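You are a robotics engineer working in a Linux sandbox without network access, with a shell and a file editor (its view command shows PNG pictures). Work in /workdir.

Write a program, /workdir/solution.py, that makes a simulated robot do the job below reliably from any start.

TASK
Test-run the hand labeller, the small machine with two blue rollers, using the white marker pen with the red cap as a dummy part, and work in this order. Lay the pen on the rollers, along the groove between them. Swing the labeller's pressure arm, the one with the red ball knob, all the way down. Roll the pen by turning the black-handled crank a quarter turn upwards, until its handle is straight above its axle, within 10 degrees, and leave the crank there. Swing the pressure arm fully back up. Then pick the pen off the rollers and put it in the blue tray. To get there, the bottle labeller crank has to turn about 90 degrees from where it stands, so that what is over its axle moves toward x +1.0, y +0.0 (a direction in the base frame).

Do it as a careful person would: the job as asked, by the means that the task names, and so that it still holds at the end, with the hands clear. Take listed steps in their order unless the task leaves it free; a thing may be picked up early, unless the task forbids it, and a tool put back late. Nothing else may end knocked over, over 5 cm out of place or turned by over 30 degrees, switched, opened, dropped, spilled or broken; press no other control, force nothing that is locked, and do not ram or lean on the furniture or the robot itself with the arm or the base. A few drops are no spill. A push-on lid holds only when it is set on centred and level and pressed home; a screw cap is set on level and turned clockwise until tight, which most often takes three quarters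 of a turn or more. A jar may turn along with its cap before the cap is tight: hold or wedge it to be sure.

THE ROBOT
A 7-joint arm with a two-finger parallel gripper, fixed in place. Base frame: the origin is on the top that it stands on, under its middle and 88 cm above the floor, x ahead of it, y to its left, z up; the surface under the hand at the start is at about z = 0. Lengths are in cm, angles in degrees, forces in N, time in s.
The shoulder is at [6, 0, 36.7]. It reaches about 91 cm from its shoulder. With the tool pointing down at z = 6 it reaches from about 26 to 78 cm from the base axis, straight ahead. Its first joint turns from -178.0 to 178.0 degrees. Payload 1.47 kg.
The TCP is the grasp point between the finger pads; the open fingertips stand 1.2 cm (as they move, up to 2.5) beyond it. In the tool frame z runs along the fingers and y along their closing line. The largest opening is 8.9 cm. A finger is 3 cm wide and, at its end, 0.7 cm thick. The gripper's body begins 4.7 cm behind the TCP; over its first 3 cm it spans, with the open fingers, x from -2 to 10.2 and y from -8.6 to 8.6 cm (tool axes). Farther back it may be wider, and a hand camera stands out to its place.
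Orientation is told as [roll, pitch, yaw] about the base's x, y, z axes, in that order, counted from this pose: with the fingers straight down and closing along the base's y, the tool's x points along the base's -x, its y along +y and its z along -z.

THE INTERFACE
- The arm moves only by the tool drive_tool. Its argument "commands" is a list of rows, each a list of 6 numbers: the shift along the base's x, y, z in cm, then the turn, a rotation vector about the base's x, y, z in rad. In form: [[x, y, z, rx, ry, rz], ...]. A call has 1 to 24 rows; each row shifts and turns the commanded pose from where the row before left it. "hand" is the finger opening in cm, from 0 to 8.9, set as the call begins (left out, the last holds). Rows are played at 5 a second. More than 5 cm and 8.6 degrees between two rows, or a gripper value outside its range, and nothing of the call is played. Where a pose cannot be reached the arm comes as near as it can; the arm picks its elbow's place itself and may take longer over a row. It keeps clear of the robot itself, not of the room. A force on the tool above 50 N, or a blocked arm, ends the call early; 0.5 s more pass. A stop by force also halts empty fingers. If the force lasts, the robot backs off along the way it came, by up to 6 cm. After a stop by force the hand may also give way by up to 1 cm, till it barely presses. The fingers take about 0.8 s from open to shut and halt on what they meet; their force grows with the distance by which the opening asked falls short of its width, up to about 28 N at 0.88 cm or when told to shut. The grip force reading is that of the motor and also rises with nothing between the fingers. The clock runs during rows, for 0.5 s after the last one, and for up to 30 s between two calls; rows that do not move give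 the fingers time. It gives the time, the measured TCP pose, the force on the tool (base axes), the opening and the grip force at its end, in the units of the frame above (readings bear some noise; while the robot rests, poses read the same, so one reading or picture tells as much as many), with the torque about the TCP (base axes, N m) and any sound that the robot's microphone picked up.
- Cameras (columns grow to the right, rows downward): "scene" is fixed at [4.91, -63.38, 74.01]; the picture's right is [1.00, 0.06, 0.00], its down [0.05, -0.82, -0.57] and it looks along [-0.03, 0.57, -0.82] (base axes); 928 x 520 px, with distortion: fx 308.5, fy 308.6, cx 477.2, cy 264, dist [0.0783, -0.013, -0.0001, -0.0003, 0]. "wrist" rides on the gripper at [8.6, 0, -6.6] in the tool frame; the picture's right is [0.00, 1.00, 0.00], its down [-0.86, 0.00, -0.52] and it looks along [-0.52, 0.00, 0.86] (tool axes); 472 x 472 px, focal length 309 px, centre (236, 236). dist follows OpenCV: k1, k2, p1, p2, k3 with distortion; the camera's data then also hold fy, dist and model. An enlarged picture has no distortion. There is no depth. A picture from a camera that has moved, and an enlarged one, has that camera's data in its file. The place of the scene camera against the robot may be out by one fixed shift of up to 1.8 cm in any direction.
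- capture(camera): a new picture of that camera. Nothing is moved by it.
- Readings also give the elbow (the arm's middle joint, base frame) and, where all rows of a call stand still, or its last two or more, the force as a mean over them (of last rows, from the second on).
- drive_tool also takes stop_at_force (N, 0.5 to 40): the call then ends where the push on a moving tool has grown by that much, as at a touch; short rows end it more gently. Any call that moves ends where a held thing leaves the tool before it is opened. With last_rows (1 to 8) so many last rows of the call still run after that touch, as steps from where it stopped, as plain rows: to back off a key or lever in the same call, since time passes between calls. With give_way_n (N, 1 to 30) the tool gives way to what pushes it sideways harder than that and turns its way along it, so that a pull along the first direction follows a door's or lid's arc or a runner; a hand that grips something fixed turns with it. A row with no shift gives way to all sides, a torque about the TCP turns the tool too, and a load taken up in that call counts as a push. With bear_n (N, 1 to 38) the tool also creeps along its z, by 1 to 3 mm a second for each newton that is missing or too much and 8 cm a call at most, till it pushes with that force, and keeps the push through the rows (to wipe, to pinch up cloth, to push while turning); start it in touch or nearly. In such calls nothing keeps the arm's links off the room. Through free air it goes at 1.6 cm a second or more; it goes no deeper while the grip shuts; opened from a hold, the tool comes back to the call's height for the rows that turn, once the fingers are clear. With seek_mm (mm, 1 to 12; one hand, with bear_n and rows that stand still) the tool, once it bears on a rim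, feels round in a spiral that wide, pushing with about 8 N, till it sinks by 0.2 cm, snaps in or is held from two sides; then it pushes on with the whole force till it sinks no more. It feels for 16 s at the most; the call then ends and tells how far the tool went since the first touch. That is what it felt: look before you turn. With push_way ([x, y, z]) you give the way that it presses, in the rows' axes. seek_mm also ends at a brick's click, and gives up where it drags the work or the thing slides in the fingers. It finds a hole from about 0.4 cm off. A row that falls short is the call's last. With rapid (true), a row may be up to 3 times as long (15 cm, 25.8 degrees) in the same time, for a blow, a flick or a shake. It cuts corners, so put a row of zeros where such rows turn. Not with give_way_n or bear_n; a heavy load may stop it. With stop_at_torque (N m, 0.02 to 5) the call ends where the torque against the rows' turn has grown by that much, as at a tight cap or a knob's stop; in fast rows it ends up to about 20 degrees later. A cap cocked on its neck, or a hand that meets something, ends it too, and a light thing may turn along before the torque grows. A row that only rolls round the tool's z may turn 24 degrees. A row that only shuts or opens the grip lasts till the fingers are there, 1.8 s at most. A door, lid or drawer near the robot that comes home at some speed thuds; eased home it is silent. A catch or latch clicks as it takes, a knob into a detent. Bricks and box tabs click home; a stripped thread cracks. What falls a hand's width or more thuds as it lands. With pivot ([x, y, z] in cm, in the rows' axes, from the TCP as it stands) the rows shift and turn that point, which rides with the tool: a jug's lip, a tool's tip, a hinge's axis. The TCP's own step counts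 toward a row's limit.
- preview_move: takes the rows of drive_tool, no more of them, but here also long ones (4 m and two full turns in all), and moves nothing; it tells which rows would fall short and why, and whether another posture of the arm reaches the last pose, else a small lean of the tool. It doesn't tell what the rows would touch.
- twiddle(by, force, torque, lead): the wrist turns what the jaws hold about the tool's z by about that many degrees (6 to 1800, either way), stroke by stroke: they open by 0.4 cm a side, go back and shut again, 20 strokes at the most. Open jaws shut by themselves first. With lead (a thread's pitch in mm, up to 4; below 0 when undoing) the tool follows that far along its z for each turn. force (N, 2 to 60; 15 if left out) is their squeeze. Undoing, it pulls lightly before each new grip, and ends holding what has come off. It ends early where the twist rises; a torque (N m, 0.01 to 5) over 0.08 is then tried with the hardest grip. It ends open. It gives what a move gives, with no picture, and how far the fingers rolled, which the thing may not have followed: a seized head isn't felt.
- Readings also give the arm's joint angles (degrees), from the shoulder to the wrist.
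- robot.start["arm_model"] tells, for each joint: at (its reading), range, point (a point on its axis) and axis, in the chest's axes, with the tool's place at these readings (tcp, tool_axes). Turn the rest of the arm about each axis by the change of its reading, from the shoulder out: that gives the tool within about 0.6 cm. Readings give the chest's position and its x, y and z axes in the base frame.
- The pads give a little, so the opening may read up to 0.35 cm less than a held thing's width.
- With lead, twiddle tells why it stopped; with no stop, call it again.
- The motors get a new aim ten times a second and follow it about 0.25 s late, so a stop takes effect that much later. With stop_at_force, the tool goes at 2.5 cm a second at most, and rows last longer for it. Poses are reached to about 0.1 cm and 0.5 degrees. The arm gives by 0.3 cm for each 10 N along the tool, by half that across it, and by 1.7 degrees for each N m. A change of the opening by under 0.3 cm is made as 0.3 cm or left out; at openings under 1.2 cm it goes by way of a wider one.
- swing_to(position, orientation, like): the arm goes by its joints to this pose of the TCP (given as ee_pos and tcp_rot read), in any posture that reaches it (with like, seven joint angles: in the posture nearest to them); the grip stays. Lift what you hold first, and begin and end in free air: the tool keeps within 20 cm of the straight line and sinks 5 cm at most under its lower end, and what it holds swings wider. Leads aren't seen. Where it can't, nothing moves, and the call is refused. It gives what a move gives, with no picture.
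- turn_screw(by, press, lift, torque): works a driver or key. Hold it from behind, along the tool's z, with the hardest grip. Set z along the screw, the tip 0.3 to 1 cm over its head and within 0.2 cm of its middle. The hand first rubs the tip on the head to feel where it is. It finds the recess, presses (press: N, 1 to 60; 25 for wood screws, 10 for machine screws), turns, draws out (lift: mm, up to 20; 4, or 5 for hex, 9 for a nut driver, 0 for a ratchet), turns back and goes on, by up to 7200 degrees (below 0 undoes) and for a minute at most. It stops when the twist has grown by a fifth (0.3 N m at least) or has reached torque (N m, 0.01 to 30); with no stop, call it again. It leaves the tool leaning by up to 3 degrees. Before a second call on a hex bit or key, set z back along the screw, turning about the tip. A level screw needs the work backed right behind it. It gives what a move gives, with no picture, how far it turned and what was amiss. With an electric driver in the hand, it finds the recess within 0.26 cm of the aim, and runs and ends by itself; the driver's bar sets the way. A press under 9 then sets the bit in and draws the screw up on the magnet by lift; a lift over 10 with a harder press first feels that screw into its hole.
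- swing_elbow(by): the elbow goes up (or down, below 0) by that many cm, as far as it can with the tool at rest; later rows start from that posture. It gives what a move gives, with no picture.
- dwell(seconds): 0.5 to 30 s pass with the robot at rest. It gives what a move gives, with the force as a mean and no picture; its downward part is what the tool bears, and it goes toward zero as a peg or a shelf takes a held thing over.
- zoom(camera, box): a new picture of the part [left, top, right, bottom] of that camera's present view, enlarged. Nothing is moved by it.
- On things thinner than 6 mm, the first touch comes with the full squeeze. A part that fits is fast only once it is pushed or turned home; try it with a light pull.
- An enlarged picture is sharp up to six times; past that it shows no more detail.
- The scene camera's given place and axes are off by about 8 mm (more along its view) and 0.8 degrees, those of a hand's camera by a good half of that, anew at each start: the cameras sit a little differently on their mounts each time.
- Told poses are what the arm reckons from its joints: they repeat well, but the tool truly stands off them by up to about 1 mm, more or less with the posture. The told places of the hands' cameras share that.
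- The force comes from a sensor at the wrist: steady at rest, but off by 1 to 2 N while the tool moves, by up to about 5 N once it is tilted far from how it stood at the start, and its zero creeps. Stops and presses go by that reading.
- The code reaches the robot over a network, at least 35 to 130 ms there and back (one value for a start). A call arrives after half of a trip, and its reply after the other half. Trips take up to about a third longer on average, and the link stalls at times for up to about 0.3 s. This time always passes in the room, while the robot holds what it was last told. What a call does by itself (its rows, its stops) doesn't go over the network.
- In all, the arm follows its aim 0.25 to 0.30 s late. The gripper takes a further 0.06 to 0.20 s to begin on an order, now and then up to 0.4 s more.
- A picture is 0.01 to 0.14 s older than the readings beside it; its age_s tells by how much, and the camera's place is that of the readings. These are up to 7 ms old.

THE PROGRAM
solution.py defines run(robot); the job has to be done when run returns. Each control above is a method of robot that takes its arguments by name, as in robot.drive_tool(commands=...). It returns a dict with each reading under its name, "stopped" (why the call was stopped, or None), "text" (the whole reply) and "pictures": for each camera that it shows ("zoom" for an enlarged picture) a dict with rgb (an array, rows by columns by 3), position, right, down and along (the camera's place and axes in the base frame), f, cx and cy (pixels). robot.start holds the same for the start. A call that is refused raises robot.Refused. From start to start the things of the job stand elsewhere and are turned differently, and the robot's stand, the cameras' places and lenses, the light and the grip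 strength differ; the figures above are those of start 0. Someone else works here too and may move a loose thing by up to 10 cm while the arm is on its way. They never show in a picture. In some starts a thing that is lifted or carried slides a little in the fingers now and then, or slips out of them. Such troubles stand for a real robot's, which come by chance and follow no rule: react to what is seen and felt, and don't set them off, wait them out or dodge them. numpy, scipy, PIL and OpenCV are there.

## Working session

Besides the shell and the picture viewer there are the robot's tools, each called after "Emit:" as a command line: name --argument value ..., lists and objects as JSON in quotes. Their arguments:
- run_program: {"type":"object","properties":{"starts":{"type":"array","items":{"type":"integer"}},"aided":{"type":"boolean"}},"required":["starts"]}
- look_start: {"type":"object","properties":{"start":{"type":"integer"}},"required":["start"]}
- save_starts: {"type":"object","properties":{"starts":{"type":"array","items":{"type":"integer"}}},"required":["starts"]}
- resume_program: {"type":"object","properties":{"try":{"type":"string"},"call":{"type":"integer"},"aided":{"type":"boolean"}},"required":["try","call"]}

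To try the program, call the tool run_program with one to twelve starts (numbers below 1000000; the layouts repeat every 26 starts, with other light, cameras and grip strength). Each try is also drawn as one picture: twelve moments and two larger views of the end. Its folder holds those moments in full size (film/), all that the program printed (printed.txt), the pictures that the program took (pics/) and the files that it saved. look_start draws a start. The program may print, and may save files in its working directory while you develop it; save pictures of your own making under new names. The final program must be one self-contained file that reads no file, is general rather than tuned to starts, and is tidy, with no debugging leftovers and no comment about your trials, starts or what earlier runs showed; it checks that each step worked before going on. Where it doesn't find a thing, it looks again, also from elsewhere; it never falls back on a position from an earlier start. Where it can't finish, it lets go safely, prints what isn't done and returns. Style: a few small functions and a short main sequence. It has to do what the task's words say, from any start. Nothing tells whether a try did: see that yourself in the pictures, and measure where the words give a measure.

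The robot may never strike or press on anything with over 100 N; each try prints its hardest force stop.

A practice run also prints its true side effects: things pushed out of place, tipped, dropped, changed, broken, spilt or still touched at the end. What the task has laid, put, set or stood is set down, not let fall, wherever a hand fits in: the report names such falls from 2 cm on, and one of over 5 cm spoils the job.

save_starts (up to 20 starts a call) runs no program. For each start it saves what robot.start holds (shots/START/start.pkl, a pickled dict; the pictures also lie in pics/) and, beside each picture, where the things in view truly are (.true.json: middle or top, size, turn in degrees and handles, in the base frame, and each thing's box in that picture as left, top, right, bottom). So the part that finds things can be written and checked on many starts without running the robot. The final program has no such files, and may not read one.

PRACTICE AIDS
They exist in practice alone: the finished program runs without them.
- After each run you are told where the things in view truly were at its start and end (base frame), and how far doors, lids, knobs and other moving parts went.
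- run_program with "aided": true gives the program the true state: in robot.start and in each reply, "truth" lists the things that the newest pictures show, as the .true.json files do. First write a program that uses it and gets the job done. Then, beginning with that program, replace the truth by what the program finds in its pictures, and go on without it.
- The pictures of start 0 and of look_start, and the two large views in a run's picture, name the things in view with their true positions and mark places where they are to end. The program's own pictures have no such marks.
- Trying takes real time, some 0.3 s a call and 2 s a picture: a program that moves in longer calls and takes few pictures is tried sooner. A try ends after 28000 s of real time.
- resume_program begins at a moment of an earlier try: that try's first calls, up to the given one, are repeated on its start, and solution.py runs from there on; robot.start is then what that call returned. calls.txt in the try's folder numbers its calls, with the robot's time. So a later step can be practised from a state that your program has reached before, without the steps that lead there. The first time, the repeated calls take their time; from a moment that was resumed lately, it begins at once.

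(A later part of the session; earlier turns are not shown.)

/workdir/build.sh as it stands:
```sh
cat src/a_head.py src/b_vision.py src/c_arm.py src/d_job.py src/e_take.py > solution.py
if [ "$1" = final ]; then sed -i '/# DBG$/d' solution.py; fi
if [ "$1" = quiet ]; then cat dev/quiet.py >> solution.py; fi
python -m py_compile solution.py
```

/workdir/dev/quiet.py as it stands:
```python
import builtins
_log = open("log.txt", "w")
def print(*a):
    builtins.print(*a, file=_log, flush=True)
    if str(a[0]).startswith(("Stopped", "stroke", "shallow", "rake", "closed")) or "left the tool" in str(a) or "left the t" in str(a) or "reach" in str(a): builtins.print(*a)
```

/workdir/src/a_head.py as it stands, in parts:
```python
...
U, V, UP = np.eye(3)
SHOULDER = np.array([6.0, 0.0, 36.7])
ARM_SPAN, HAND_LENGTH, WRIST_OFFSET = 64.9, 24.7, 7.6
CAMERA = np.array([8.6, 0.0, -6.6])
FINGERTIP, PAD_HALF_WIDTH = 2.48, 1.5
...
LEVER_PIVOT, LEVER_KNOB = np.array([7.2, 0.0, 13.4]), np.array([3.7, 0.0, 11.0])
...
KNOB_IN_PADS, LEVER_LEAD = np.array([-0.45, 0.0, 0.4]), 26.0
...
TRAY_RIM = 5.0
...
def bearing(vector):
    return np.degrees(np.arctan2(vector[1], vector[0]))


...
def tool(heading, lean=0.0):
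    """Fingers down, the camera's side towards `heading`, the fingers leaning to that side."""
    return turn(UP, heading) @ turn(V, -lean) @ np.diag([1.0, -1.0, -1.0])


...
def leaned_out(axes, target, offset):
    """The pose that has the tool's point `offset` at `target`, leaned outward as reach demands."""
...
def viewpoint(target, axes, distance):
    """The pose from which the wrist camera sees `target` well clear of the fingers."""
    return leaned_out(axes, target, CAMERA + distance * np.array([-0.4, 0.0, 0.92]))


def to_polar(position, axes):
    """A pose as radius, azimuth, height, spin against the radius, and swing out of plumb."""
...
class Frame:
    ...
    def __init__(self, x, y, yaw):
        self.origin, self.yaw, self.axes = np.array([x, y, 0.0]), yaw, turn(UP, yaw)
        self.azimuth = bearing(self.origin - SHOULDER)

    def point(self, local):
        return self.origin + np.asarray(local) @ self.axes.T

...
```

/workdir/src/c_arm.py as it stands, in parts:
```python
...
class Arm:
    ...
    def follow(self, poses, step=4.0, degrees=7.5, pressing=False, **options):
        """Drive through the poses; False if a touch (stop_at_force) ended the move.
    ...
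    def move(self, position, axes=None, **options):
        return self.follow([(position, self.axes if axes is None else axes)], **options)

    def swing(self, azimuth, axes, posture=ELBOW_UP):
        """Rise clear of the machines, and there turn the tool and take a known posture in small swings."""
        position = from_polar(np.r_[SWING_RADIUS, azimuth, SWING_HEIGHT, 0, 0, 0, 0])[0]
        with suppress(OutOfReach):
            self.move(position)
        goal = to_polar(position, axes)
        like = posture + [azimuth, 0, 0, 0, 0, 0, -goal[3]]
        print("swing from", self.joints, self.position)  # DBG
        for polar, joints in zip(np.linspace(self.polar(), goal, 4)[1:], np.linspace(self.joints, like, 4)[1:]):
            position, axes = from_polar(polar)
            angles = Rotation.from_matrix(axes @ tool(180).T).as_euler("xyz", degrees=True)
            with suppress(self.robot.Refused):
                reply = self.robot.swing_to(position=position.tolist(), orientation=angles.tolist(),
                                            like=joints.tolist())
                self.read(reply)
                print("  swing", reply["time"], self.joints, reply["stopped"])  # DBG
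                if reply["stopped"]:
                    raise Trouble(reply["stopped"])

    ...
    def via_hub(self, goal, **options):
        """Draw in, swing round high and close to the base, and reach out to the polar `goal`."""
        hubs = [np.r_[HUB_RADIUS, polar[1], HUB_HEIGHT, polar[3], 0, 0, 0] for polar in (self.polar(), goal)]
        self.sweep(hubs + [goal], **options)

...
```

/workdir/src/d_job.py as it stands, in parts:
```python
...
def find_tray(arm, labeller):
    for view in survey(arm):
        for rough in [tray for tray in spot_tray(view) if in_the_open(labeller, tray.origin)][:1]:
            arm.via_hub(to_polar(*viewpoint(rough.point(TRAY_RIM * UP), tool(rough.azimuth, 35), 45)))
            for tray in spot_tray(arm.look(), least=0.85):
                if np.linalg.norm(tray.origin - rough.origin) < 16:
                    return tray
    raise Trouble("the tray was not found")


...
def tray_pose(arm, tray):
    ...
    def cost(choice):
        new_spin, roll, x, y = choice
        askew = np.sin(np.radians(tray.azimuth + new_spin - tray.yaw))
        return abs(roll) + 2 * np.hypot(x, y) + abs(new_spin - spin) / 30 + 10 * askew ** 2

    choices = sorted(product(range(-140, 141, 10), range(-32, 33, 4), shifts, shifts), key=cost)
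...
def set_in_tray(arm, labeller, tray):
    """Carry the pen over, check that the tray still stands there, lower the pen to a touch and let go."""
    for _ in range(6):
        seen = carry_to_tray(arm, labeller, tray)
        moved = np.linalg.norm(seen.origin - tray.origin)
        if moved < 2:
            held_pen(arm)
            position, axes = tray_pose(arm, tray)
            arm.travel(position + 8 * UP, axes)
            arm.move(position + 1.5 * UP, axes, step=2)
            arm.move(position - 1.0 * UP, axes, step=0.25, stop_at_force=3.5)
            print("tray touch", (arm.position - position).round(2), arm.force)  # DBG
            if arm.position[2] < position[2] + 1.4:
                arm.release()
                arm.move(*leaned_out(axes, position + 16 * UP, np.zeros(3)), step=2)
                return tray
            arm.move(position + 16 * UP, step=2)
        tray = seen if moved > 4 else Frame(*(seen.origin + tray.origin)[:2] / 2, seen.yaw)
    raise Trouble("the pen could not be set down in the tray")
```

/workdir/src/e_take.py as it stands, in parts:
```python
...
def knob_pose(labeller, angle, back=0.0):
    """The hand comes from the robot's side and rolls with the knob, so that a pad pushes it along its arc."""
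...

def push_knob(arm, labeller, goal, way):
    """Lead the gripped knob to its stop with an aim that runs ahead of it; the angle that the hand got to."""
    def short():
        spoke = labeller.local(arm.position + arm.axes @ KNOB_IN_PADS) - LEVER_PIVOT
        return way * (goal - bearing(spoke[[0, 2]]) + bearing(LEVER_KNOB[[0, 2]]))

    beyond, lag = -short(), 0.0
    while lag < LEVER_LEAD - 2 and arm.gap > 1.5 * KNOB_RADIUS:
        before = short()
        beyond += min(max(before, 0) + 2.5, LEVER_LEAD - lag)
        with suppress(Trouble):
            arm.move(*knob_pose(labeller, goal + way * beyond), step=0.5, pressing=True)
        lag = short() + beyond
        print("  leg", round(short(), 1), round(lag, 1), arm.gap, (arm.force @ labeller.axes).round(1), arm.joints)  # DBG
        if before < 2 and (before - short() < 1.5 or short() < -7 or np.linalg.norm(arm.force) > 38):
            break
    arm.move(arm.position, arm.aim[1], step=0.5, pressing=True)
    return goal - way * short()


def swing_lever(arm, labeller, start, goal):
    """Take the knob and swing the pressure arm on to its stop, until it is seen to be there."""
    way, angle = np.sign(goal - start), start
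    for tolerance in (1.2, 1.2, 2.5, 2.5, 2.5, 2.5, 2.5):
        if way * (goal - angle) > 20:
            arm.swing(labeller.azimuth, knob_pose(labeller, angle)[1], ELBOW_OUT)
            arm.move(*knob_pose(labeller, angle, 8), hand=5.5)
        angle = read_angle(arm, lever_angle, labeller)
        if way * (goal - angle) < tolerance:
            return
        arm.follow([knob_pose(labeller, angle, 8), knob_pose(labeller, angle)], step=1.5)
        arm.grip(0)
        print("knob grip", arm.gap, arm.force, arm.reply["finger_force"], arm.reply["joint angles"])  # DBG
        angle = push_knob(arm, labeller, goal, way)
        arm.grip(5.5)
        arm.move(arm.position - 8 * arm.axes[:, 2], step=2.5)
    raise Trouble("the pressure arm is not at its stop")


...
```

```bash
cd /workdir && python - <<'E'
from dev.sub import sub
sub('src/d_job.py',
 ('''            arm.via_hub(to_polar(*viewpoint(rough.point(TRAY_RIM * UP), tool(rough.azimuth, 35), 45)))
''','''            lean = np.interp(np.hypot(*(rough.origin - SHOULDER)[:2]), [26, 60], [0, 35])
            arm.via_hub(to_polar(*viewpoint(rough.point(TRAY_RIM * UP), tool(rough.azimuth, lean), 45)))
'''),
 ('''                arm.move(*leaned_out(axes, position + 16 * UP, np.zeros(3)), step=2)
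''','''                with suppress(OutOfReach):
                    arm.move(*leaned_out(axes, position + 16 * UP, np.zeros(3)), step=2)
'''))
sub('src/e_take.py',
 ('''def push_knob(arm, labeller, goal, way):''','''def push_knob(arm, labeller, goal, way, back):'''),
 ('''arm.position + arm.axes @ KNOB_IN_PADS) - LEVER_PIVOT''','''arm.position + arm.axes @ (KNOB_IN_PADS + back * UP)) - LEVER_PIVOT'''),
 ('''knob_pose(labeller, goal + way * beyond), step''','''knob_pose(labeller, goal + way * beyond, back), step'''),
 ('''        arm.follow([knob_pose(labeller, angle, 8), knob_pose(labeller, angle)], step=1.5)
''','''        # Near the top, the push drives the knob deeper between the pads, so take it nearer their tips.
        back = 1.0 if way < 0 and angle < 25 else 0.0
        arm.follow([knob_pose(labeller, angle, 8), knob_pose(labeller, angle, back)], step=1.5)
'''),
 ('''push_knob(arm, labeller, goal, way)
        arm.grip''','''push_knob(arm, labeller, goal, way, back)
        arm.grip'''))
E
sh build.sh quiet && echo ok
```

```text
ok
```

Emit:
run_program --starts '[1056]'

```text
start 1056: the program ran to its end; ended at 222 s after 125 calls; force stops 0; side effects: none; picture: runs/087_start1056/film.png
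truly, at the start (base frame, cm): marker pen middle [63.4, 15.4, 0.9], turned 27.0 degrees; bottle labeller rollers top [82.7, 2.1, 6.7], turned -135.0 degrees; bottle labeller pressure arm middle [87.8, -3.0, 20.6], turned to -0.0 degrees (shut 0.0, open 85.0); bottle labeller crank middle [77.9, 1.6, 6.0], turned to 90.0 degrees (shut 0.0, open 360.0); catch tray middle [28.4, 12.9, 2.5], turned 166.0 degrees; thickness gauge plunger middle [40.5, -39.1, 24.4], slid to 4.99 (shut 0.0, open 5.0); syrup filler lever middle [60.1, -35.9, 26.6], turned to -0.0 degrees (shut 0.0, open 60.0); thickness gauge data key middle [39.1, -37.6, 15.3], slid to -0.0 (shut 0.0, open 0.3); sample tablet middle [33.4, -23.5, 0.8], turned -135.0 degrees; sample tablet middle [31.8, -21.9, 0.8], turned -135.0 degrees; sample dish middle [31.8, -21.9, 0.7], turned -135.0 degrees; sample tablet middle [30.3, -20.4, 0.8], turned -135.0 degrees
truly, at the end (base frame, cm): marker pen middle [28.0, 12.6, 1.3], turned 0.0 degrees; bottle labeller rollers top [82.7, 2.1, 6.7], turned -135.0 degrees; bottle labeller pressure arm middle [87.8, -3.0, 20.6], turned to 0.0 degrees (shut 0.0, open 85.0); bottle labeller crank middle [78.6, 0.9, 6.9], turned to 182.0 degrees (shut 0.0, open 360.0); catch tray middle [28.4, 12.9, 2.5], turned 166.0 degrees; record pad middle [16.6, -15.2, 0.5], turned -132.0 degrees; pill bottle middle [57.3, 29.0, 4.9], turned -85.0 degrees
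truly, parts that move: bottle labeller pressure arm turns from 0 (shut) to 85 (open) degrees: -0 at the start, -0 to 85 on the way, 0 at the end; bottle labeller crank turns from 0 (shut) to 360 (open) degrees: 90 at the start, 89.9 to 182 on the way, 182 at the end; thickness gauge plunger slides from 0 (shut) to 50 (open) mm: 49.9 at the start, 49.9 to 49.9 on the way, 49.9 at the end; syrup filler lever turns from 0 (shut) to 60 (open) degrees: -0 at the start, -0 to -0 on the way, -0 at the end; thickness gauge data key slides from 0 (shut) to 3 (open) mm: -0 at the start, -0 to -0 on the way, -0 at the end; vial crimper lever turns from 0 (shut) to 70 (open) degrees: -0 at the start, -0 to -0 on the way, -0 at the end; bottle labeller idle roller turns from 0 (shut) to 360 (open) degrees: 0 at the start, -263.6 to 0.6 on the way, -170.6 at the end; vial crimper ram slides from 0 (shut) to 45 (open) mm: -0 at the start, -0 to -0 on the way, -0 at the end
   stop: stopped in row 3: the held thing left the too [92.1  -4.12 23.34] [5.2 2.2 0.4]
stroke
closed 1.68 [ 0.2 -0.5  0.8]
   stop: time: 221.9
ee_pos: [28.11, 12.67, 15.98]
tcp_rot: [0.0, 22.0, 179.7]
ft_force: [-0.2, -0.4, -0.3]
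wrist_torque: [0.06, -0.05, 0.02]
finger_gap: 2.69
finger_force: 0.1
joint angles: [45.2, -32.9, -24.1, 180.8, -69.2, 22.7, 86.3]
elbow: [-0.92, -9.99, 63.9]
out of reach, approached as far as the arm  [28.11 12.67 15.98] [-0.2 -0.4 -0.3]
```

```bash
cd /workdir && cut -c1-200 runs/087_start1056/log.txt | grep -v "^fit\|scores\|  swing\|swing from" | sed -n '/Done: turn/,$p'
```

```text
Done: turn the crank
lever 85.5 0.7
knob grip 2.55 [-1.1  0.2  0.1] 20.1 [-31.3, 56.7, 42.5, 86.8, -99.4, 20.3, 3.5]
  leg 70.3 10.8 2.52 [-23.1 -14.1 -11.5] [-33.7, 56.7, 46.3, 85.1, -87.0, 22.6, 5.9]
  leg 54.1 9.9 2.52 [-24.2  -9.9  -7.7] [-34.6, 59.2, 49.7, 80.1, -82.5, 25.0, 8.4]
  leg 36.5 8.4 2.52 [-23.4  -6.1  -3.4] [-33.5, 62.6, 51.1, 72.7, -76.8, 26.6, 9.9]
  leg 18.0 7.5 2.52 [-23.4  -4.2   0.7] [-30.8, 67.5, 51.8, 62.4, -71.6, 28.5, 12.5]
  leg -0.9 7.1 2.34 [-13.3  17.5  -3.3] [-24.0, 76.4, 52.7, 45.3, -66.6, 31.3, 8.3]
   stop: stopped in row 3: the held thing left the too [92.1  -4.12 23.34] [5.2 2.2 0.4]
  leg -4.0 6.5 1.57 [2.2 5.2 0.4] [-22.4, 77.9, 52.1, 42.3, -65.6, 31.5, 7.0]
lever 9.5 0.69
knob grip 2.59 [-0.7 -0.6  0.5] 20.0 [-31.6, 66.1, 50.4, 62.7, -69.4, 28.3, 12.4]
  leg 4.4 6.9 2.52 [-21.8  -4.    4.8] [-28.8, 69.8, 51.1, 56.0, -66.1, 30.1, 12.6]
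  leg -1.6 7.8 2.52 [-22.4  -0.9   7.1] [-27.0, 72.6, 51.9, 50.7, -64.6, 31.1, 9.0]
  leg -4.0 7.9 2.52 [-22.1   0.4   7.7] [-26.1, 73.9, 52.2, 48.2, -63.8, 31.7, 7.4]
  leg -6.3 8.1 2.52 [-23.    0.2   8.5] [-25.2, 75.1, 52.4, 45.8, -63.3, 32.1, 5.9]
  leg -8.3 8.6 2.62 [-22.    5.5   7.4] [-23.7, 76.6, 52.6, 42.8, -62.7, 32.6, 4.4]
lever 0.0 0.71
Done: swing the pressure arm up
tray [28.3 12.7  0. ] 170
stroke
ledge [ 2.51 -0.45  7.59] [ 0.6 -0.4  0. ]
closed 1.68 [ 0.2 -0.5  0.8]
tray plan 0 -30 0 0 0
tray seen 16 wrist [ 1.1 -0.4  0. ]
in hand [-0.88 -0.07  2.55] [ 0.926 -0.001  0.378]
tray plan 0 -30 0 0 0
   stop: stopped in row 8: the force on the tool chang [28.13 12.71  3.91] [-0.4 -0.4  0.1]
tray touch [0.   0.05 0.05] [-0.4 -0.4  0.1]
   stop: time: 221.9
ee_pos: [28.11, 12.67, 15.98]
tcp_rot: [0.0, 22.0, 179.7]
ft_force: [-0.2, -0.4, -0.3]
wrist_torque: [0.06, -0.05, 0.02]
finger_gap: 2.69
finger_force: 0.1
joint angles: [45.2, -32.9, -24.1, 180.8, -69.2, 22.7, 86.3]
elbow: [-0.92, -9.99, 63.9]
out of reach, approached as far as the arm  [28.11 12.67 15.98] [-0.2 -0.4 -0.3]
Done: put the pen in the tray
```

```bash
cd /workdir && python - <<'E'
from dev.sub import sub
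sub('src/a_head.py',
 ('''ARM_SPAN, HAND_LENGTH, WRIST_OFFSET = 64.9, 24.7, 7.6
''','''ARM_SPAN, FOLDED_SPAN, HAND_LENGTH, WRIST_OFFSET = 64.9, 24.0, 24.7, 7.6
'''),
 ('''        self.azimuth = bearing(self.origin - SHOULDER)
''','''        self.azimuth, self.radius = bearing(self.origin - SHOULDER), np.hypot(*(self.origin - SHOULDER)[:2])
'''))
sub('src/d_job.py',
 ('''np.interp(np.hypot(*(rough.origin - SHOULDER)[:2]), [26, 60], [0, 35])''','''np.interp(rough.radius, [26, 60], [0, 35])'''),
 ('''        return abs(roll) + 2 * np.hypot(x, y) + abs(new_spin - spin) / 30 + 10 * askew ** 2
''','''        wrist = tray.radius - HAND_LENGTH * np.sin(np.radians(lean)) * np.cos(np.radians(new_spin))
        cramped = max(0, FOLDED_SPAN - wrist)
        return abs(roll) + 2 * np.hypot(x, y) + abs(new_spin - spin) / 30 + 10 * askew ** 2 + 2 * cramped
'''))
E
sh build.sh quiet && echo ok
```

```text
ok
```

Emit:
run_program --starts '[1056,1048,1064,42,68,94]'

```text
start 1056: the program ran to its end; ended at 230 s after 130 calls; force stops 0; side effects: none; picture: runs/088_start1056/film.png
truly, at the start (base frame, cm): marker pen middle [63.4, 15.4, 0.9], turned 27.0 degrees; bottle labeller rollers top [82.7, 2.1, 6.7], turned -135.0 degrees; bottle labeller pressure arm middle [87.8, -3.0, 20.6], turned to -0.0 degrees (shut 0.0, open 85.0); bottle labeller crank middle [77.9, 1.6, 6.0], turned to 90.0 degrees (shut 0.0, open 360.0); catch tray middle [28.4, 12.9, 2.5], turned 166.0 degrees; thickness gauge plunger middle [40.5, -39.1, 24.4], slid to 4.99 (shut 0.0, open 5.0); syrup filler lever middle [60.1, -35.9, 26.6], turned to -0.0 degrees (shut 0.0, open 60.0); thickness gauge data key middle [39.1, -37.6, 15.3], slid to -0.0 (shut 0.0, open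 0.3); sample tablet middle [33.4, -23.5, 0.8], turned -135.0 degrees; sample tablet middle [31.8, -21.9, 0.8], turned -135.0 degrees; sample dish middle [31.8, -21.9, 0.7], turned -135.0 degrees; sample tablet middle [30.3, -20.4, 0.8], turned -135.0 degrees
truly, at the end (base frame, cm): marker pen middle [29.2, 12.7, 1.2], turned 159.0 degrees; bottle labeller rollers top [82.7, 2.1, 6.7], turned -135.0 degrees; bottle labeller pressure arm middle [87.8, -3.0, 20.6], turned to 0.0 degrees (shut 0.0, open 85.0); bottle labeller crank middle [78.6, 0.9, 6.9], turned to 181.3 degrees (shut 0.0, open 360.0); catch tray middle [28.4, 12.9, 2.5], turned 166.0 degrees; record pad middle [16.6, -15.2, 0.5], turned -132.0 degrees; pill bottle middle [57.3, 29.0, 4.9], turned -85.0 degrees; sample tablet middle [30.3, -20.4, 0.8], turned -135.0 degrees; sample tablet middle [31.8, -21.9, 0.8], turned -135.0 degrees; sample dish middle [31.8, -21.9, 0.7], turned -135.0 degrees; sample tablet middle [33.4, -23.5, 0.8], turned -135.0 degrees; bottle cap middle [69.3, 29.7, 9.3], turned -106.0 degrees
truly, parts that move: bottle labeller pressure arm turns from 0 (shut) to 85 (open) degrees: -0 at the start, -0 to 85 on the way, 0 at the end; bottle labeller crank turns from 0 (shut) to 360 (open) degrees: 90 at the start, 90 to 181.3 on the way, 181.3 at the end; thickness gauge plunger slides from 0 (shut) to 50 (open) mm: 49.9 at the start, 49.9 to 49.9 on the way, 49.9 at the end; syrup filler lever turns from 0 (shut) to 60 (open) degrees: -0 at the start, -0 to -0 on the way, -0 at the end; thickness gauge data key slides from 0 (shut) to 3 (open) mm: -0 at the start, -0 to -0 on the way, -0 at the end; vial crimper lever turns from 0 (shut) to 70 (open) degrees: -0 at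 the start, -0 to -0 on the way, -0 at the end; bottle labeller idle roller turns from 0 (shut) to 360 (open) degrees: 0 at the start, -263.9 to 0 on the way, -162.8 at the end; vial crimper ram slides from 0 (shut) to 45 (open) mm: -0 at the start, -0 to -0 on the way, -0 at the end
   stop: stopped in row 9: the held thing left the too [91.26 -3.45 24.05] [ 4.2  1.  -1.4]
   stop: stopped in row 7: the held thing left the too [91.71 -3.66 23.56] [-1.7  1.9  0.5]
stroke
shallow 1.5
closed 1.68 [ 1.  -0.6  1.2]

start 1048: the program ran to its end; ended at 218 s after 118 calls; force stops 0; side effects: none; picture: runs/088_start1048/film.png
truly, at the start (base frame, cm): marker pen middle [62.4, 14.0, 0.9], turned -48.0 degrees; bottle labeller rollers top [82.7, 2.1, 6.7], turned -135.0 degrees; bottle labeller pressure arm middle [87.8, -3.0, 20.6], turned to -0.0 degrees (shut 0.0, open 85.0); bottle labeller crank middle [77.9, 1.6, 6.0], turned to 90.0 degrees (shut 0.0, open 360.0); catch tray middle [32.0, 16.1, 2.5], turned -68.0 degrees
truly, at the end (base frame, cm): marker pen middle [31.9, 16.0, 1.2], turned 102.0 degrees; bottle labeller rollers top [82.7, 2.1, 6.7], turned -135.0 degrees; bottle labeller pressure arm middle [87.8, -3.0, 20.6], turned to 0.0 degrees (shut 0.0, open 85.0); bottle labeller crank middle [78.6, 0.9, 6.9], turned to 180.5 degrees (shut 0.0, open 360.0); catch tray middle [32.0, 16.1, 2.5], turned -68.0 degrees; pill bottle middle [57.3, 29.0, 4.9], turned -85.0 degrees; record pad middle [16.6, -15.2, 0.5], turned -132.0 degrees; bottle cap middle [69.3, 29.7, 9.3], turned -106.0 degrees; sample tablet middle [30.3, -20.4, 0.8], turned -135.0 degrees; sample dish middle [31.8, -21.9, 0.7], turned -135.0 degrees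; pill bottle middle [69.3, 29.7, 4.9], turned -106.0 degrees
truly, parts that move: bottle labeller pressure arm turns from 0 (shut) to 85 (open) degrees: -0 at the start, -0 to 85 on the way, 0 at the end; bottle labeller crank turns from 0 (shut) to 360 (open) degrees: 90 at the start, 90 to 180.5 on the way, 180.5 at the end; vial crimper lever turns from 0 (shut) to 70 (open) degrees: -0 at the start, -0 to -0 on the way, -0 at the end; bottle labeller idle roller turns from 0 (shut) to 360 (open) degrees: 0 at the start, -231.1 to 0 on the way, -123.9 at the end; vial crimper ram slides from 0 (shut) to 45 (open) mm: -0 at the start, -0 to -0 on the way, -0 at the end; syrup filler stroke dial turns from 0 (shut) to 180 (open) degrees: 90 at the start, 90 to 90 on the way, 90 at the end
stroke
stroke
closed 1.68 [-0.1  0.2  2.3]

start 1064: the program ran to its end; ended at 224 s after 132 calls; force stops 0; side effects: none; picture: runs/088_start1064/film.png
truly, at the start (base frame, cm): marker pen middle [40.1, 56.5, 0.9], turned -172.0 degrees; bottle labeller rollers top [57.0, 60.0, 6.7], turned -90.0 degrees; bottle labeller pressure arm middle [64.2, 60.0, 20.6], turned to -0.0 degrees (shut 0.0, open 85.0); bottle labeller crank middle [54.0, 56.2, 6.0], turned to 90.0 degrees (shut 0.0, open 360.0); catch tray middle [4.7, 34.7, 2.5], turned 47.0 degrees; pill bottle middle [20.0, 61.0, 4.9], turned -40.0 degrees; bottle cap middle [28.0, 70.0, 9.3], turned -61.0 degrees
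truly, at the end (base frame, cm): marker pen middle [4.3, 35.9, 1.3], turned -128.0 degrees; bottle labeller rollers top [57.0, 60.0, 6.7], turned -90.0 degrees; bottle labeller pressure arm middle [64.2, 60.0, 20.6], turned to 0.0 degrees (shut 0.0, open 85.0); bottle labeller crank middle [54.9, 56.2, 6.9], turned to 180.8 degrees (shut 0.0, open 360.0); catch tray middle [4.7, 34.7, 2.5], turned 47.0 degrees; pill bottle middle [20.0, 61.0, 4.9], turned -40.0 degrees; bottle cap middle [28.0, 70.0, 9.3], turned -61.0 degrees; record pad middle [22.5, 1.0, 0.5], turned -87.0 degrees; pill bottle middle [28.0, 70.0, 4.9], turned -61.0 degrees
truly, parts that move: bottle labeller pressure arm turns from 0 (shut) to 85 (open) degrees: -0 at the start, -0 to 85 on the way, 0 at the end; bottle labeller crank turns from 0 (shut) to 360 (open) degrees: 90 at the start, 90 to 180.8 on the way, 180.8 at the end; thickness gauge plunger slides from 0 (shut) to 50 (open) mm: 49.9 at the start, 49.9 to 49.9 on the way, 49.9 at the end; syrup filler lever turns from 0 (shut) to 60 (open) degrees: -0 at the start, -0 to -0 on the way, -0 at the end; vial crimper lever turns from 0 (shut) to 70 (open) degrees: -0 at the start, -0 to -0 on the way, -0 at the end; bottle labeller idle roller turns from 0 (shut) to 360 (open) degrees: 0 at the start, -210.3 to 0.6 on the way, -103.6 at the end; vial crimper ram slides from 0 (shut) to 45 (open) mm: -0 at the start, -0 to -0 on the way, -0 at the end; syrup filler stroke dial turns from 0 (shut) to 180 (open) degrees: 90 at the start, 90 to 90 on the way, 90 at the end
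   stop: stopped in row 3: the held thing left the too [68.61 62.03 23.29] [-2.4  3.8  0.1]
stroke
closed 1.68 [-0.1  0.1  0.5]

start 42: the program ran to its end; ended at 229 s after 125 calls; force stops 0; side effects: none; picture: runs/088_start42/film.png
truly, at the start (base frame, cm): marker pen middle [63.4, 15.4, 0.9], turned 27.0 degrees; bottle labeller rollers top [82.7, 2.1, 6.7], turned -135.0 degrees; bottle labeller pressure arm middle [87.8, -3.0, 20.6], turned to -0.0 degrees (shut 0.0, open 85.0); bottle labeller crank middle [77.9, 1.6, 6.0], turned to 90.0 degrees (shut 0.0, open 360.0); catch tray middle [28.4, 12.9, 2.5], turned 166.0 degrees; thickness gauge plunger middle [40.5, -39.1, 24.4], slid to 4.99 (shut 0.0, open 5.0); thickness gauge data key middle [39.1, -37.6, 15.3], slid to -0.0 (shut 0.0, open 0.3); syrup filler lever middle [60.1, -35.9, 26.6], turned to -0.0 degrees (shut 0.0, open 60.0); sample tablet middle [33.4, -23.5, 0.8], turned -135.0 degrees; sample tablet middle [31.8, -21.9, 0.8], turned -135.0 degrees; sample dish middle [31.8, -21.9, 0.7], turned -135.0 degrees; sample tablet middle [30.3, -20.4, 0.8], turned -135.0 degrees; blister card middle [21.2, -33.9, 0.3], turned -134.0 degrees; deblistering machine crank middle [24.9, -65.7, 13.2], turned to 0.0 degrees (shut 0.0, open 360.0); blister card middle [17.0, -38.2, 0.3], turned -135.0 degrees; syrup filler stroke dial middle [73.2, -26.5, 9.0], turned to 90.0 degrees (shut 0.0, open 180.0)
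truly, at the end (base frame, cm): marker pen middle [28.7, 12.7, 1.2], turned 170.0 degrees; bottle labeller rollers top [82.7, 2.1, 6.7], turned -135.0 degrees; bottle labeller pressure arm middle [87.8, -3.0, 20.6], turned to -0.0 degrees (shut 0.0, open 85.0); bottle labeller crank middle [78.6, 0.9, 6.9], turned to 180.6 degrees (shut 0.0, open 360.0); catch tray middle [28.4, 12.9, 2.5], turned 166.0 degrees; record pad middle [16.6, -15.2, 0.5], turned -132.0 degrees; pill bottle middle [57.3, 29.0, 4.9], turned -85.0 degrees; sample tablet middle [30.3, -20.4, 0.8], turned -135.0 degrees; sample tablet middle [31.8, -21.9, 0.8], turned -135.0 degrees; sample dish middle [31.8, -21.9, 0.7], turned -135.0 degrees; sample tablet middle [33.4, -23.5, 0.8], turned -135.0 degrees
truly, parts that move: bottle labeller pressure arm turns from 0 (shut) to 85 (open) degrees: -0 at the start, -0 to 85 on the way, -0 at the end; bottle labeller crank turns from 0 (shut) to 360 (open) degrees: 90 at the start, 90 to 180.6 on the way, 180.6 at the end; thickness gauge plunger slides from 0 (shut) to 50 (open) mm: 49.9 at the start, 49.9 to 49.9 on the way, 49.9 at the end; thickness gauge data key slides from 0 (shut) to 3 (open) mm: -0 at the start, -0 to -0 on the way, -0 at the end; syrup filler lever turns from 0 (shut) to 60 (open) degrees: -0 at the start, -0 to -0 on the way, -0 at the end; deblistering machine crank turns from 0 (shut) to 360 (open) degrees: 0 at the start, 0 to 0 on the way, 0 at the end; syrup filler stroke dial turns from 0 (shut) to 180 (open) degrees: 90 at the start, 90 to 90 on the way, 90 at the end; vial crimper lever turns from 0 (shut) to 70 (open) degrees: -0 at the start, -0 to -0 on the way, -0 at the end
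stroke
stroke
stroke
closed 1.68 [-0.3 -0.4 -0.7]

start 68: the program ran to its end; ended at 275 s after 157 calls; force stops 0; side effects: none; picture: runs/088_start68/film.png
truly, at the start (base frame, cm): marker pen middle [63.4, 15.4, 0.9], turned 27.0 degrees; bottle labeller rollers top [82.7, 2.1, 6.7], turned -135.0 degrees; bottle labeller pressure arm middle [87.8, -3.0, 20.6], turned to -0.0 degrees (shut 0.0, open 85.0); bottle labeller crank middle [77.9, 1.6, 6.0], turned to 90.0 degrees (shut 0.0, open 360.0); catch tray middle [28.4, 12.9, 2.5], turned 166.0 degrees; thickness gauge plunger middle [40.5, -39.1, 24.4], slid to 4.99 (shut 0.0, open 5.0); syrup filler lever middle [60.1, -35.9, 26.6], turned to -0.0 degrees (shut 0.0, open 60.0); thickness gauge data key middle [39.1, -37.6, 15.3], slid to -0.0 (shut 0.0, open 0.3); sample tablet middle [33.4, -23.5, 0.8], turned -135.0 degrees; sample tablet middle [31.8, -21.9, 0.8], turned -135.0 degrees; sample tablet middle [30.3, -20.4, 0.8], turned -135.0 degrees; sample dish middle [31.8, -21.9, 0.7], turned -135.0 degrees; syrup filler stroke dial middle [73.2, -26.5, 9.0], turned to 90.0 degrees (shut 0.0, open 180.0)
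truly, at the end (base frame, cm): marker pen middle [28.9, 12.4, 1.2], turned 161.0 degrees; bottle labeller rollers top [82.7, 2.1, 6.7], turned -135.0 degrees; bottle labeller pressure arm middle [87.8, -3.0, 20.6], turned to 0.0 degrees (shut 0.0, open 85.0); bottle labeller crank middle [78.6, 1.0, 6.9], turned to 179.3 degrees (shut 0.0, open 360.0); catch tray middle [29.0, 13.9, 2.5], turned 164.0 degrees; pill bottle middle [57.3, 29.0, 4.9], turned -85.0 degrees; record pad middle [16.6, -15.2, 0.5], turned -132.0 degrees; sample tablet middle [30.3, -20.4, 0.8], turned -135.0 degrees; sample tablet middle [31.8, -21.9, 0.8], turned -135.0 degrees; sample dish middle [31.8, -21.9, 0.7], turned -135.0 degrees; bottle cap middle [69.3, 29.7, 9.3], turned -106.0 degrees
truly, parts that move: bottle labeller pressure arm turns from 0 (shut) to 85 (open) degrees: -0 at the start, -0 to 85 on the way, 0 at the end; bottle labeller crank turns from 0 (shut) to 360 (open) degrees: 90 at the start, 90 to 179.4 on the way, 179.3 at the end; thickness gauge plunger slides from 0 (shut) to 50 (open) mm: 49.9 at the start, 49.9 to 49.9 on the way, 49.9 at the end; syrup filler lever turns from 0 (shut) to 60 (open) degrees: -0 at the start, -0 to -0 on the way, -0 at the end; thickness gauge data key slides from 0 (shut) to 3 (open) mm: -0 at the start, -0 to -0 on the way, -0 at the end; syrup filler stroke dial turns from 0 (shut) to 180 (open) degrees: 90 at the start, 90 to 90 on the way, 90 at the end; vial crimper lever turns from 0 (shut) to 70 (open) degrees: -0 at the start, -0 to -0 on the way, -0 at the end; bottle labeller idle roller turns from 0 (shut) to 360 (open) degrees: 0 at the start, -177.6 to 0.6 on the way, -78.4 at the end
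stroke
stroke
stroke
closed 1.68 [ 0.5 -1.5  0.1]

start 94: the program ran to its end; ended at 196 s after 113 calls; force stops 0; side effects: none; picture: runs/088_start94/film.png
truly, at the start (base frame, cm): marker pen middle [63.4, 15.4, 0.9], turned 27.0 degrees; bottle labeller rollers top [82.7, 2.1, 6.7], turned -135.0 degrees; bottle labeller pressure arm middle [87.8, -3.0, 20.6], turned to -0.0 degrees (shut 0.0, open 85.0); bottle labeller crank middle [77.9, 1.6, 6.0], turned to 90.0 degrees (shut 0.0, open 360.0); catch tray middle [28.4, 12.9, 2.5], turned 166.0 degrees
truly, at the end (base frame, cm): marker pen middle [29.4, 12.8, 1.2], turned 159.0 degrees; bottle labeller rollers top [82.7, 2.1, 6.7], turned -135.0 degrees; bottle labeller pressure arm middle [87.8, -3.0, 20.6], turned to 0.0 degrees (shut 0.0, open 85.0); bottle labeller crank middle [78.6, 0.9, 6.9], turned to 182.3 degrees (shut 0.0, open 360.0); catch tray middle [28.4, 12.9, 2.5], turned 166.0 degrees; record pad middle [16.6, -15.2, 0.5], turned -132.0 degrees; pill bottle middle [57.3, 29.0, 4.9], turned -85.0 degrees; sample dish middle [31.8, -21.9, 0.7], turned -135.0 degrees; bottle cap middle [69.3, 29.7, 9.3], turned -106.0 degrees
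truly, parts that move: bottle labeller pressure arm turns from 0 (shut) to 85 (open) degrees: -0 at the start, -0 to 85 on the way, 0 at the end; bottle labeller crank turns from 0 (shut) to 360 (open) degrees: 90 at the start, 90 to 182.3 on the way, 182.3 at the end; vial crimper lever turns from 0 (shut) to 70 (open) degrees: -0 at the start, -0 to -0 on the way, -0 at the end; syrup filler lever turns from 0 (shut) to 60 (open) degrees: -0 at the start, -0 to -0 on the way, -0 at the end; bottle labeller idle roller turns from 0 (shut) to 360 (open) degrees: 0 at the start, -241.5 to 0 on the way, -106.8 at the end; vial crimper ram slides from 0 (shut) to 45 (open) mm: -0 at the start, -0 to -0 on the way, -0 at the end; syrup filler stroke dial turns from 0 (shut) to 180 (open) degrees: 90 at the start, 90 to 90 on the way, 90 at the end
stroke
closed 1.68 [0.4 0.4 0.3]
```

```bash
cd /workdir && cut -c1-200 runs/088_start68/log.txt | grep -v "^fit\|scores" | sed -n '/Done: turn/,$p'; for s in 1056 1048 1064 42 94; do echo == $s; grep -h "tray plan\|tray seen\|tray touch\|unwind\|^elbow\|^Done: put" runs/088_start$s/log.txt | cut -c1-120; done
```

```text
Done: turn the crank
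swing from [73.5, 26.9, -77.0, 95.2, -4.3, 50.4, 142.1] [68.01  1.71 46.99]
  swing 119.7 [34.1, 5.6, -27.8, 101.3, -28.2, 44.9, 90.2] None
  swing 121.9 [4.0, 1.2, 0.0, 108.7, -21.7, 32.6, 18.4] None
  swing 124.6 [-84.7, 24.2, 95.5, 111.3, -51.4, 32.3, -31.4] None
lever 85.0 0.79
knob grip 2.55 [-4.1  0.3 -1. ] 21.3 [-30.9, 56.5, 42.7, 86.7, -98.8, 21.6, 3.6]
  leg 71.4 12.0 2.52 [-25.4 -17.8 -12.7] [-33.4, 56.4, 46.3, 85.4, -87.6, 23.5, 7.6]
  leg 55.6 10.2 2.52 [-26.4 -15.1  -7.4] [-34.4, 58.6, 49.7, 80.9, -83.5, 26.1, 9.5]
  leg 38.6 9.0 2.52 [-25.8 -11.2  -3.6] [-33.7, 61.8, 51.0, 73.9, -78.1, 27.2, 11.4]
  leg 20.8 8.2 2.52 [-24.2  -6.    0.2] [-31.5, 66.5, 51.9, 64.3, -72.8, 29.0, 13.5]
  leg 1.9 7.2 2.61 [-23.4  -4.2   4.7] [-27.2, 73.3, 52.8, 51.0, -68.1, 31.0, 12.0]
  leg -2.1 7.6 2.64 [-22.8  -1.9   6.3] [-25.8, 75.2, 53.2, 47.1, -67.0, 31.6, 9.6]
  leg -4.9 7.2 2.81 [-21.5   1.7   5.2] [-24.3, 76.9, 53.6, 43.7, -66.1, 32.2, 7.3]
  leg -7.6 7.1 2.96 [-13.9  12.7   2.5] [-22.3, 79.0, 53.9, 39.4, -65.3, 32.8, 5.2]
lever -0.5 0.71
Done: swing the pressure arm up
swing from [-84.7, 24.8, 95.6, 111.6, -52.5, 32.0, 26.4] [67.98  1.79 47.01]
  swing 154.5 [-72.7, 8.6, 78.1, 106.1, -16.5, 36.0, 5.2] None
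  swing 156.5 [-13.4, 6.6, 16.2, 96.7, -3.6, 48.6, -0.6] None
  swing 157.6 [1.2, 12.4, 0.5, 84.8, -0.3, 62.6, 0.0] None
tray [29.  13.1  0. ] 165
stroke
stroke
stroke
ledge [ 2.55 -0.37  7.71] [ 0.1 -0.9 -1. ]
closed 1.68 [ 0.5 -1.5  0.1]
tray plan 0 130 0 0 0
tray seen 16 wrist [-1.  -0.6  0. ]
in hand [-0.83  0.14  2.23] [0.936 0.015 0.352]
tray plan 0 130 0 0 0
   stop: stopped in row 7: the force on the tool chang [28.96 12.97  3.75] [-0.2 -0.1 -0.2]
tray touch [-0.01  0.03  0.2 ] [-0.2 -0.1 -0.2]
plan [((True, -24, 0), 55), ((True, -20, 0), 60)]
   stop: stopped in row 7: the force on the tool chang [30.98 16.52  3.71] [-0.8 -0.3 -1. ]
elbow [61.1, -33.3, -69.7] [49.8, -24.4, -44.4]
plan [((True, -24, -1.5), 68), ((True, -20, -1.5), 71)]
   stop: stopped in row 7: the force on the tool chang [32.56 16.49  3.68] [-0.9  0.  -0.2]
grasp [ 0.   -0.2   0.69] 1.59 [-0.4  1.9  3.2]
tray plan 0 130 0 0 0
elbow [80.1, -26.9, -75.4] [75.5, -20.8, -61.8]
tray seen 16 wrist [-0.9  0.7  0. ]
in hand [1.31 0.12 3.16] [0.988 0.001 0.153]
tray plan 0 130 0 0 0
   stop: stopped in row 8: the force on the tool chang [30.64 12.33  4.18] [-0.5 -0.1  0.3]
tray touch [-0.01 -0.02  0.09] [-0.5 -0.1  0.3]
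Done: put the pen in the tray
== 1056
elbow [61.3, 55.2, -61.2] [38.8, 38.2, -30.6]
tray plan 0 130 0 0 0
tray seen 16 wrist [-1.1  1.   0. ]
tray plan 0 130 0 0 0
tray touch [-0.06 -0.04  0.19] [-0.2 -0.3 -0.1]
Done: put the pen in the tray
== 1048
elbow [58.4, 59.4, -61.3] [37.3, 42.9, -28.0]
tray plan 0 70 0 0 0
tray seen 16 wrist [0.3 1.3 0. ]
tray plan 0 70 0 0 0
tray touch [-0.02  0.   -0.03] [-0.2  0.4  1. ]
Done: put the pen in the tray
== 1064
elbow [102.5, 62.3, -60.7] [81.7, 46.5, -25.1]
tray plan 0 -40 0 0 0
tray seen 16 wrist [ 0.4 -0.8  0. ]
tray plan 0 -40 0 0 0
tray touch [-0.01  0.   -0.1 ] [-0.3  0.2  0.5]
Done: put the pen in the tray
== 42
elbow [59.8, 56.7, -60.9] [37.0, 39.9, -27.8]
tray plan 0 130 0 0 0
tray seen 16 wrist [0.1 0.1 0. ]
tray plan 0 140 0 0 0
tray touch [ 0.1  -0.03  0.17] [ 0.1 -0.3  1.6]
Done: put the pen in the tray
== 94
elbow [58.0, 58.7, -60.7] [38.0, 43.2, -29.0]
tray plan 0 130 0 0 0
tray seen 16 wrist [-1.3  0.5  0. ]
tray plan 0 130 0 0 0
tray touch [0.05 0.02 0.07] [ 0.5 -0.3 -0.1]
Done: put the pen in the tray
```

View /workdir/runs/088_start68/film.png

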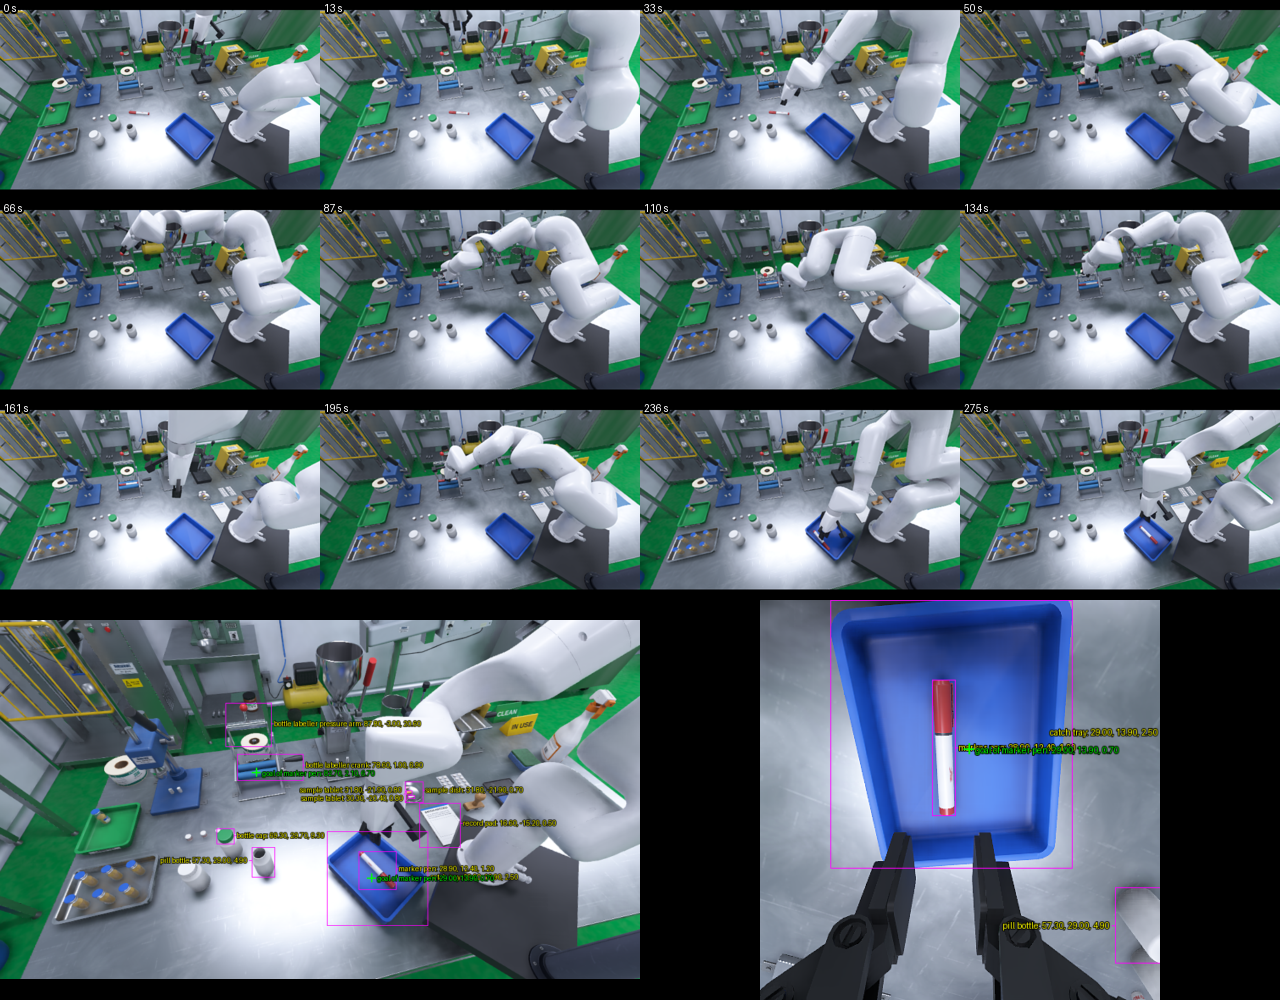

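```bash
cd /workdir && cut -c1-200 runs/088_start68/log.txt | sed -n '/tray touch/,$p' | head -40; ls runs/088_start68/pics | grep png | tail -16
```

```text
tray touch [-0.01  0.03  0.2 ] [-0.2 -0.1 -0.2]
pen scores []
pen scores []
pen scores [(1.27, 0.8700000000000002), (1.11, 7.900000000000002), (1.06, 7.9)]
pen scores [(1.48, 0.8700000000000002)]
fit [30.9 17.4  0.7] 0.6
plan [((True, -24, 0), 55), ((True, -20, 0), 60)]
fit [31.  17.6  1.1] 0.66
fit [31.7 17.7  0.1] 0.83
   stop: stopped in row 7: the force on the tool chang [30.98 16.52  3.71] [-0.8 -0.3 -1. ]
pen scores [(1.5, 0.8700000000000002)]
elbow [61.1, -33.3, -69.7] [49.8, -24.4, -44.4]
pen scores [(1.47, 0.8700000000000002)]
fit [31.5 18.   0.8] 0.61
plan [((True, -24, -1.5), 68), ((True, -20, -1.5), 71)]
fit [31.5 18.3  1.1] 0.62
fit [31.8 18.3  0.6] 0.86
   stop: stopped in row 7: the force on the tool chang [32.56 16.49  3.68] [-0.9  0.  -0.2]
grasp [ 0.   -0.2   0.69] 1.59 [-0.4  1.9  3.2]
tray plan 0 130 0 0 0
elbow [80.1, -26.9, -75.4] [75.5, -20.8, -61.8]
tray scores [0.94]
tray seen 16 wrist [-0.9  0.7  0. ]
fit [29.  13.5 17.7] 0.99
in hand [1.31 0.12 3.16] [0.988 0.001 0.153]
tray plan 0 130 0 0 0
   stop: stopped in row 8: the force on the tool chang [30.64 12.33  4.18] [-0.5 -0.1  0.3]
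tray touch [-0.01 -0.02  0.09] [-0.5 -0.1  0.3]
pen scores [(1.5, 0.8699999999999997)]
Done: put the pen in the tray
140_wrist.png
147_wrist.png
148_wrist.png
154_wrist.png
155_wrist.png
156_scene.png
158_wrist.png
160_wrist.png
163_wrist.png
166_wrist.png
169_wrist.png
172_wrist.png
174_wrist.png
181_wrist.png
182_wrist.png
188_wrist.png
```

```bash
cd /workdir && python - <<'E'
from PIL import Image
d='runs/088_start68/pics/'
n=['148_wrist','154_wrist','155_wrist','158_wrist','160_wrist','166_wrist']
im=Image.new('RGB',(472*3,472*2))
for i,x in enumerate(n): im.paste(Image.open(d+x+'.png'),(472*(i%3),472*(i//3)))
im.save('dev/m/f088.png')
E
```

```text
(no output)
```

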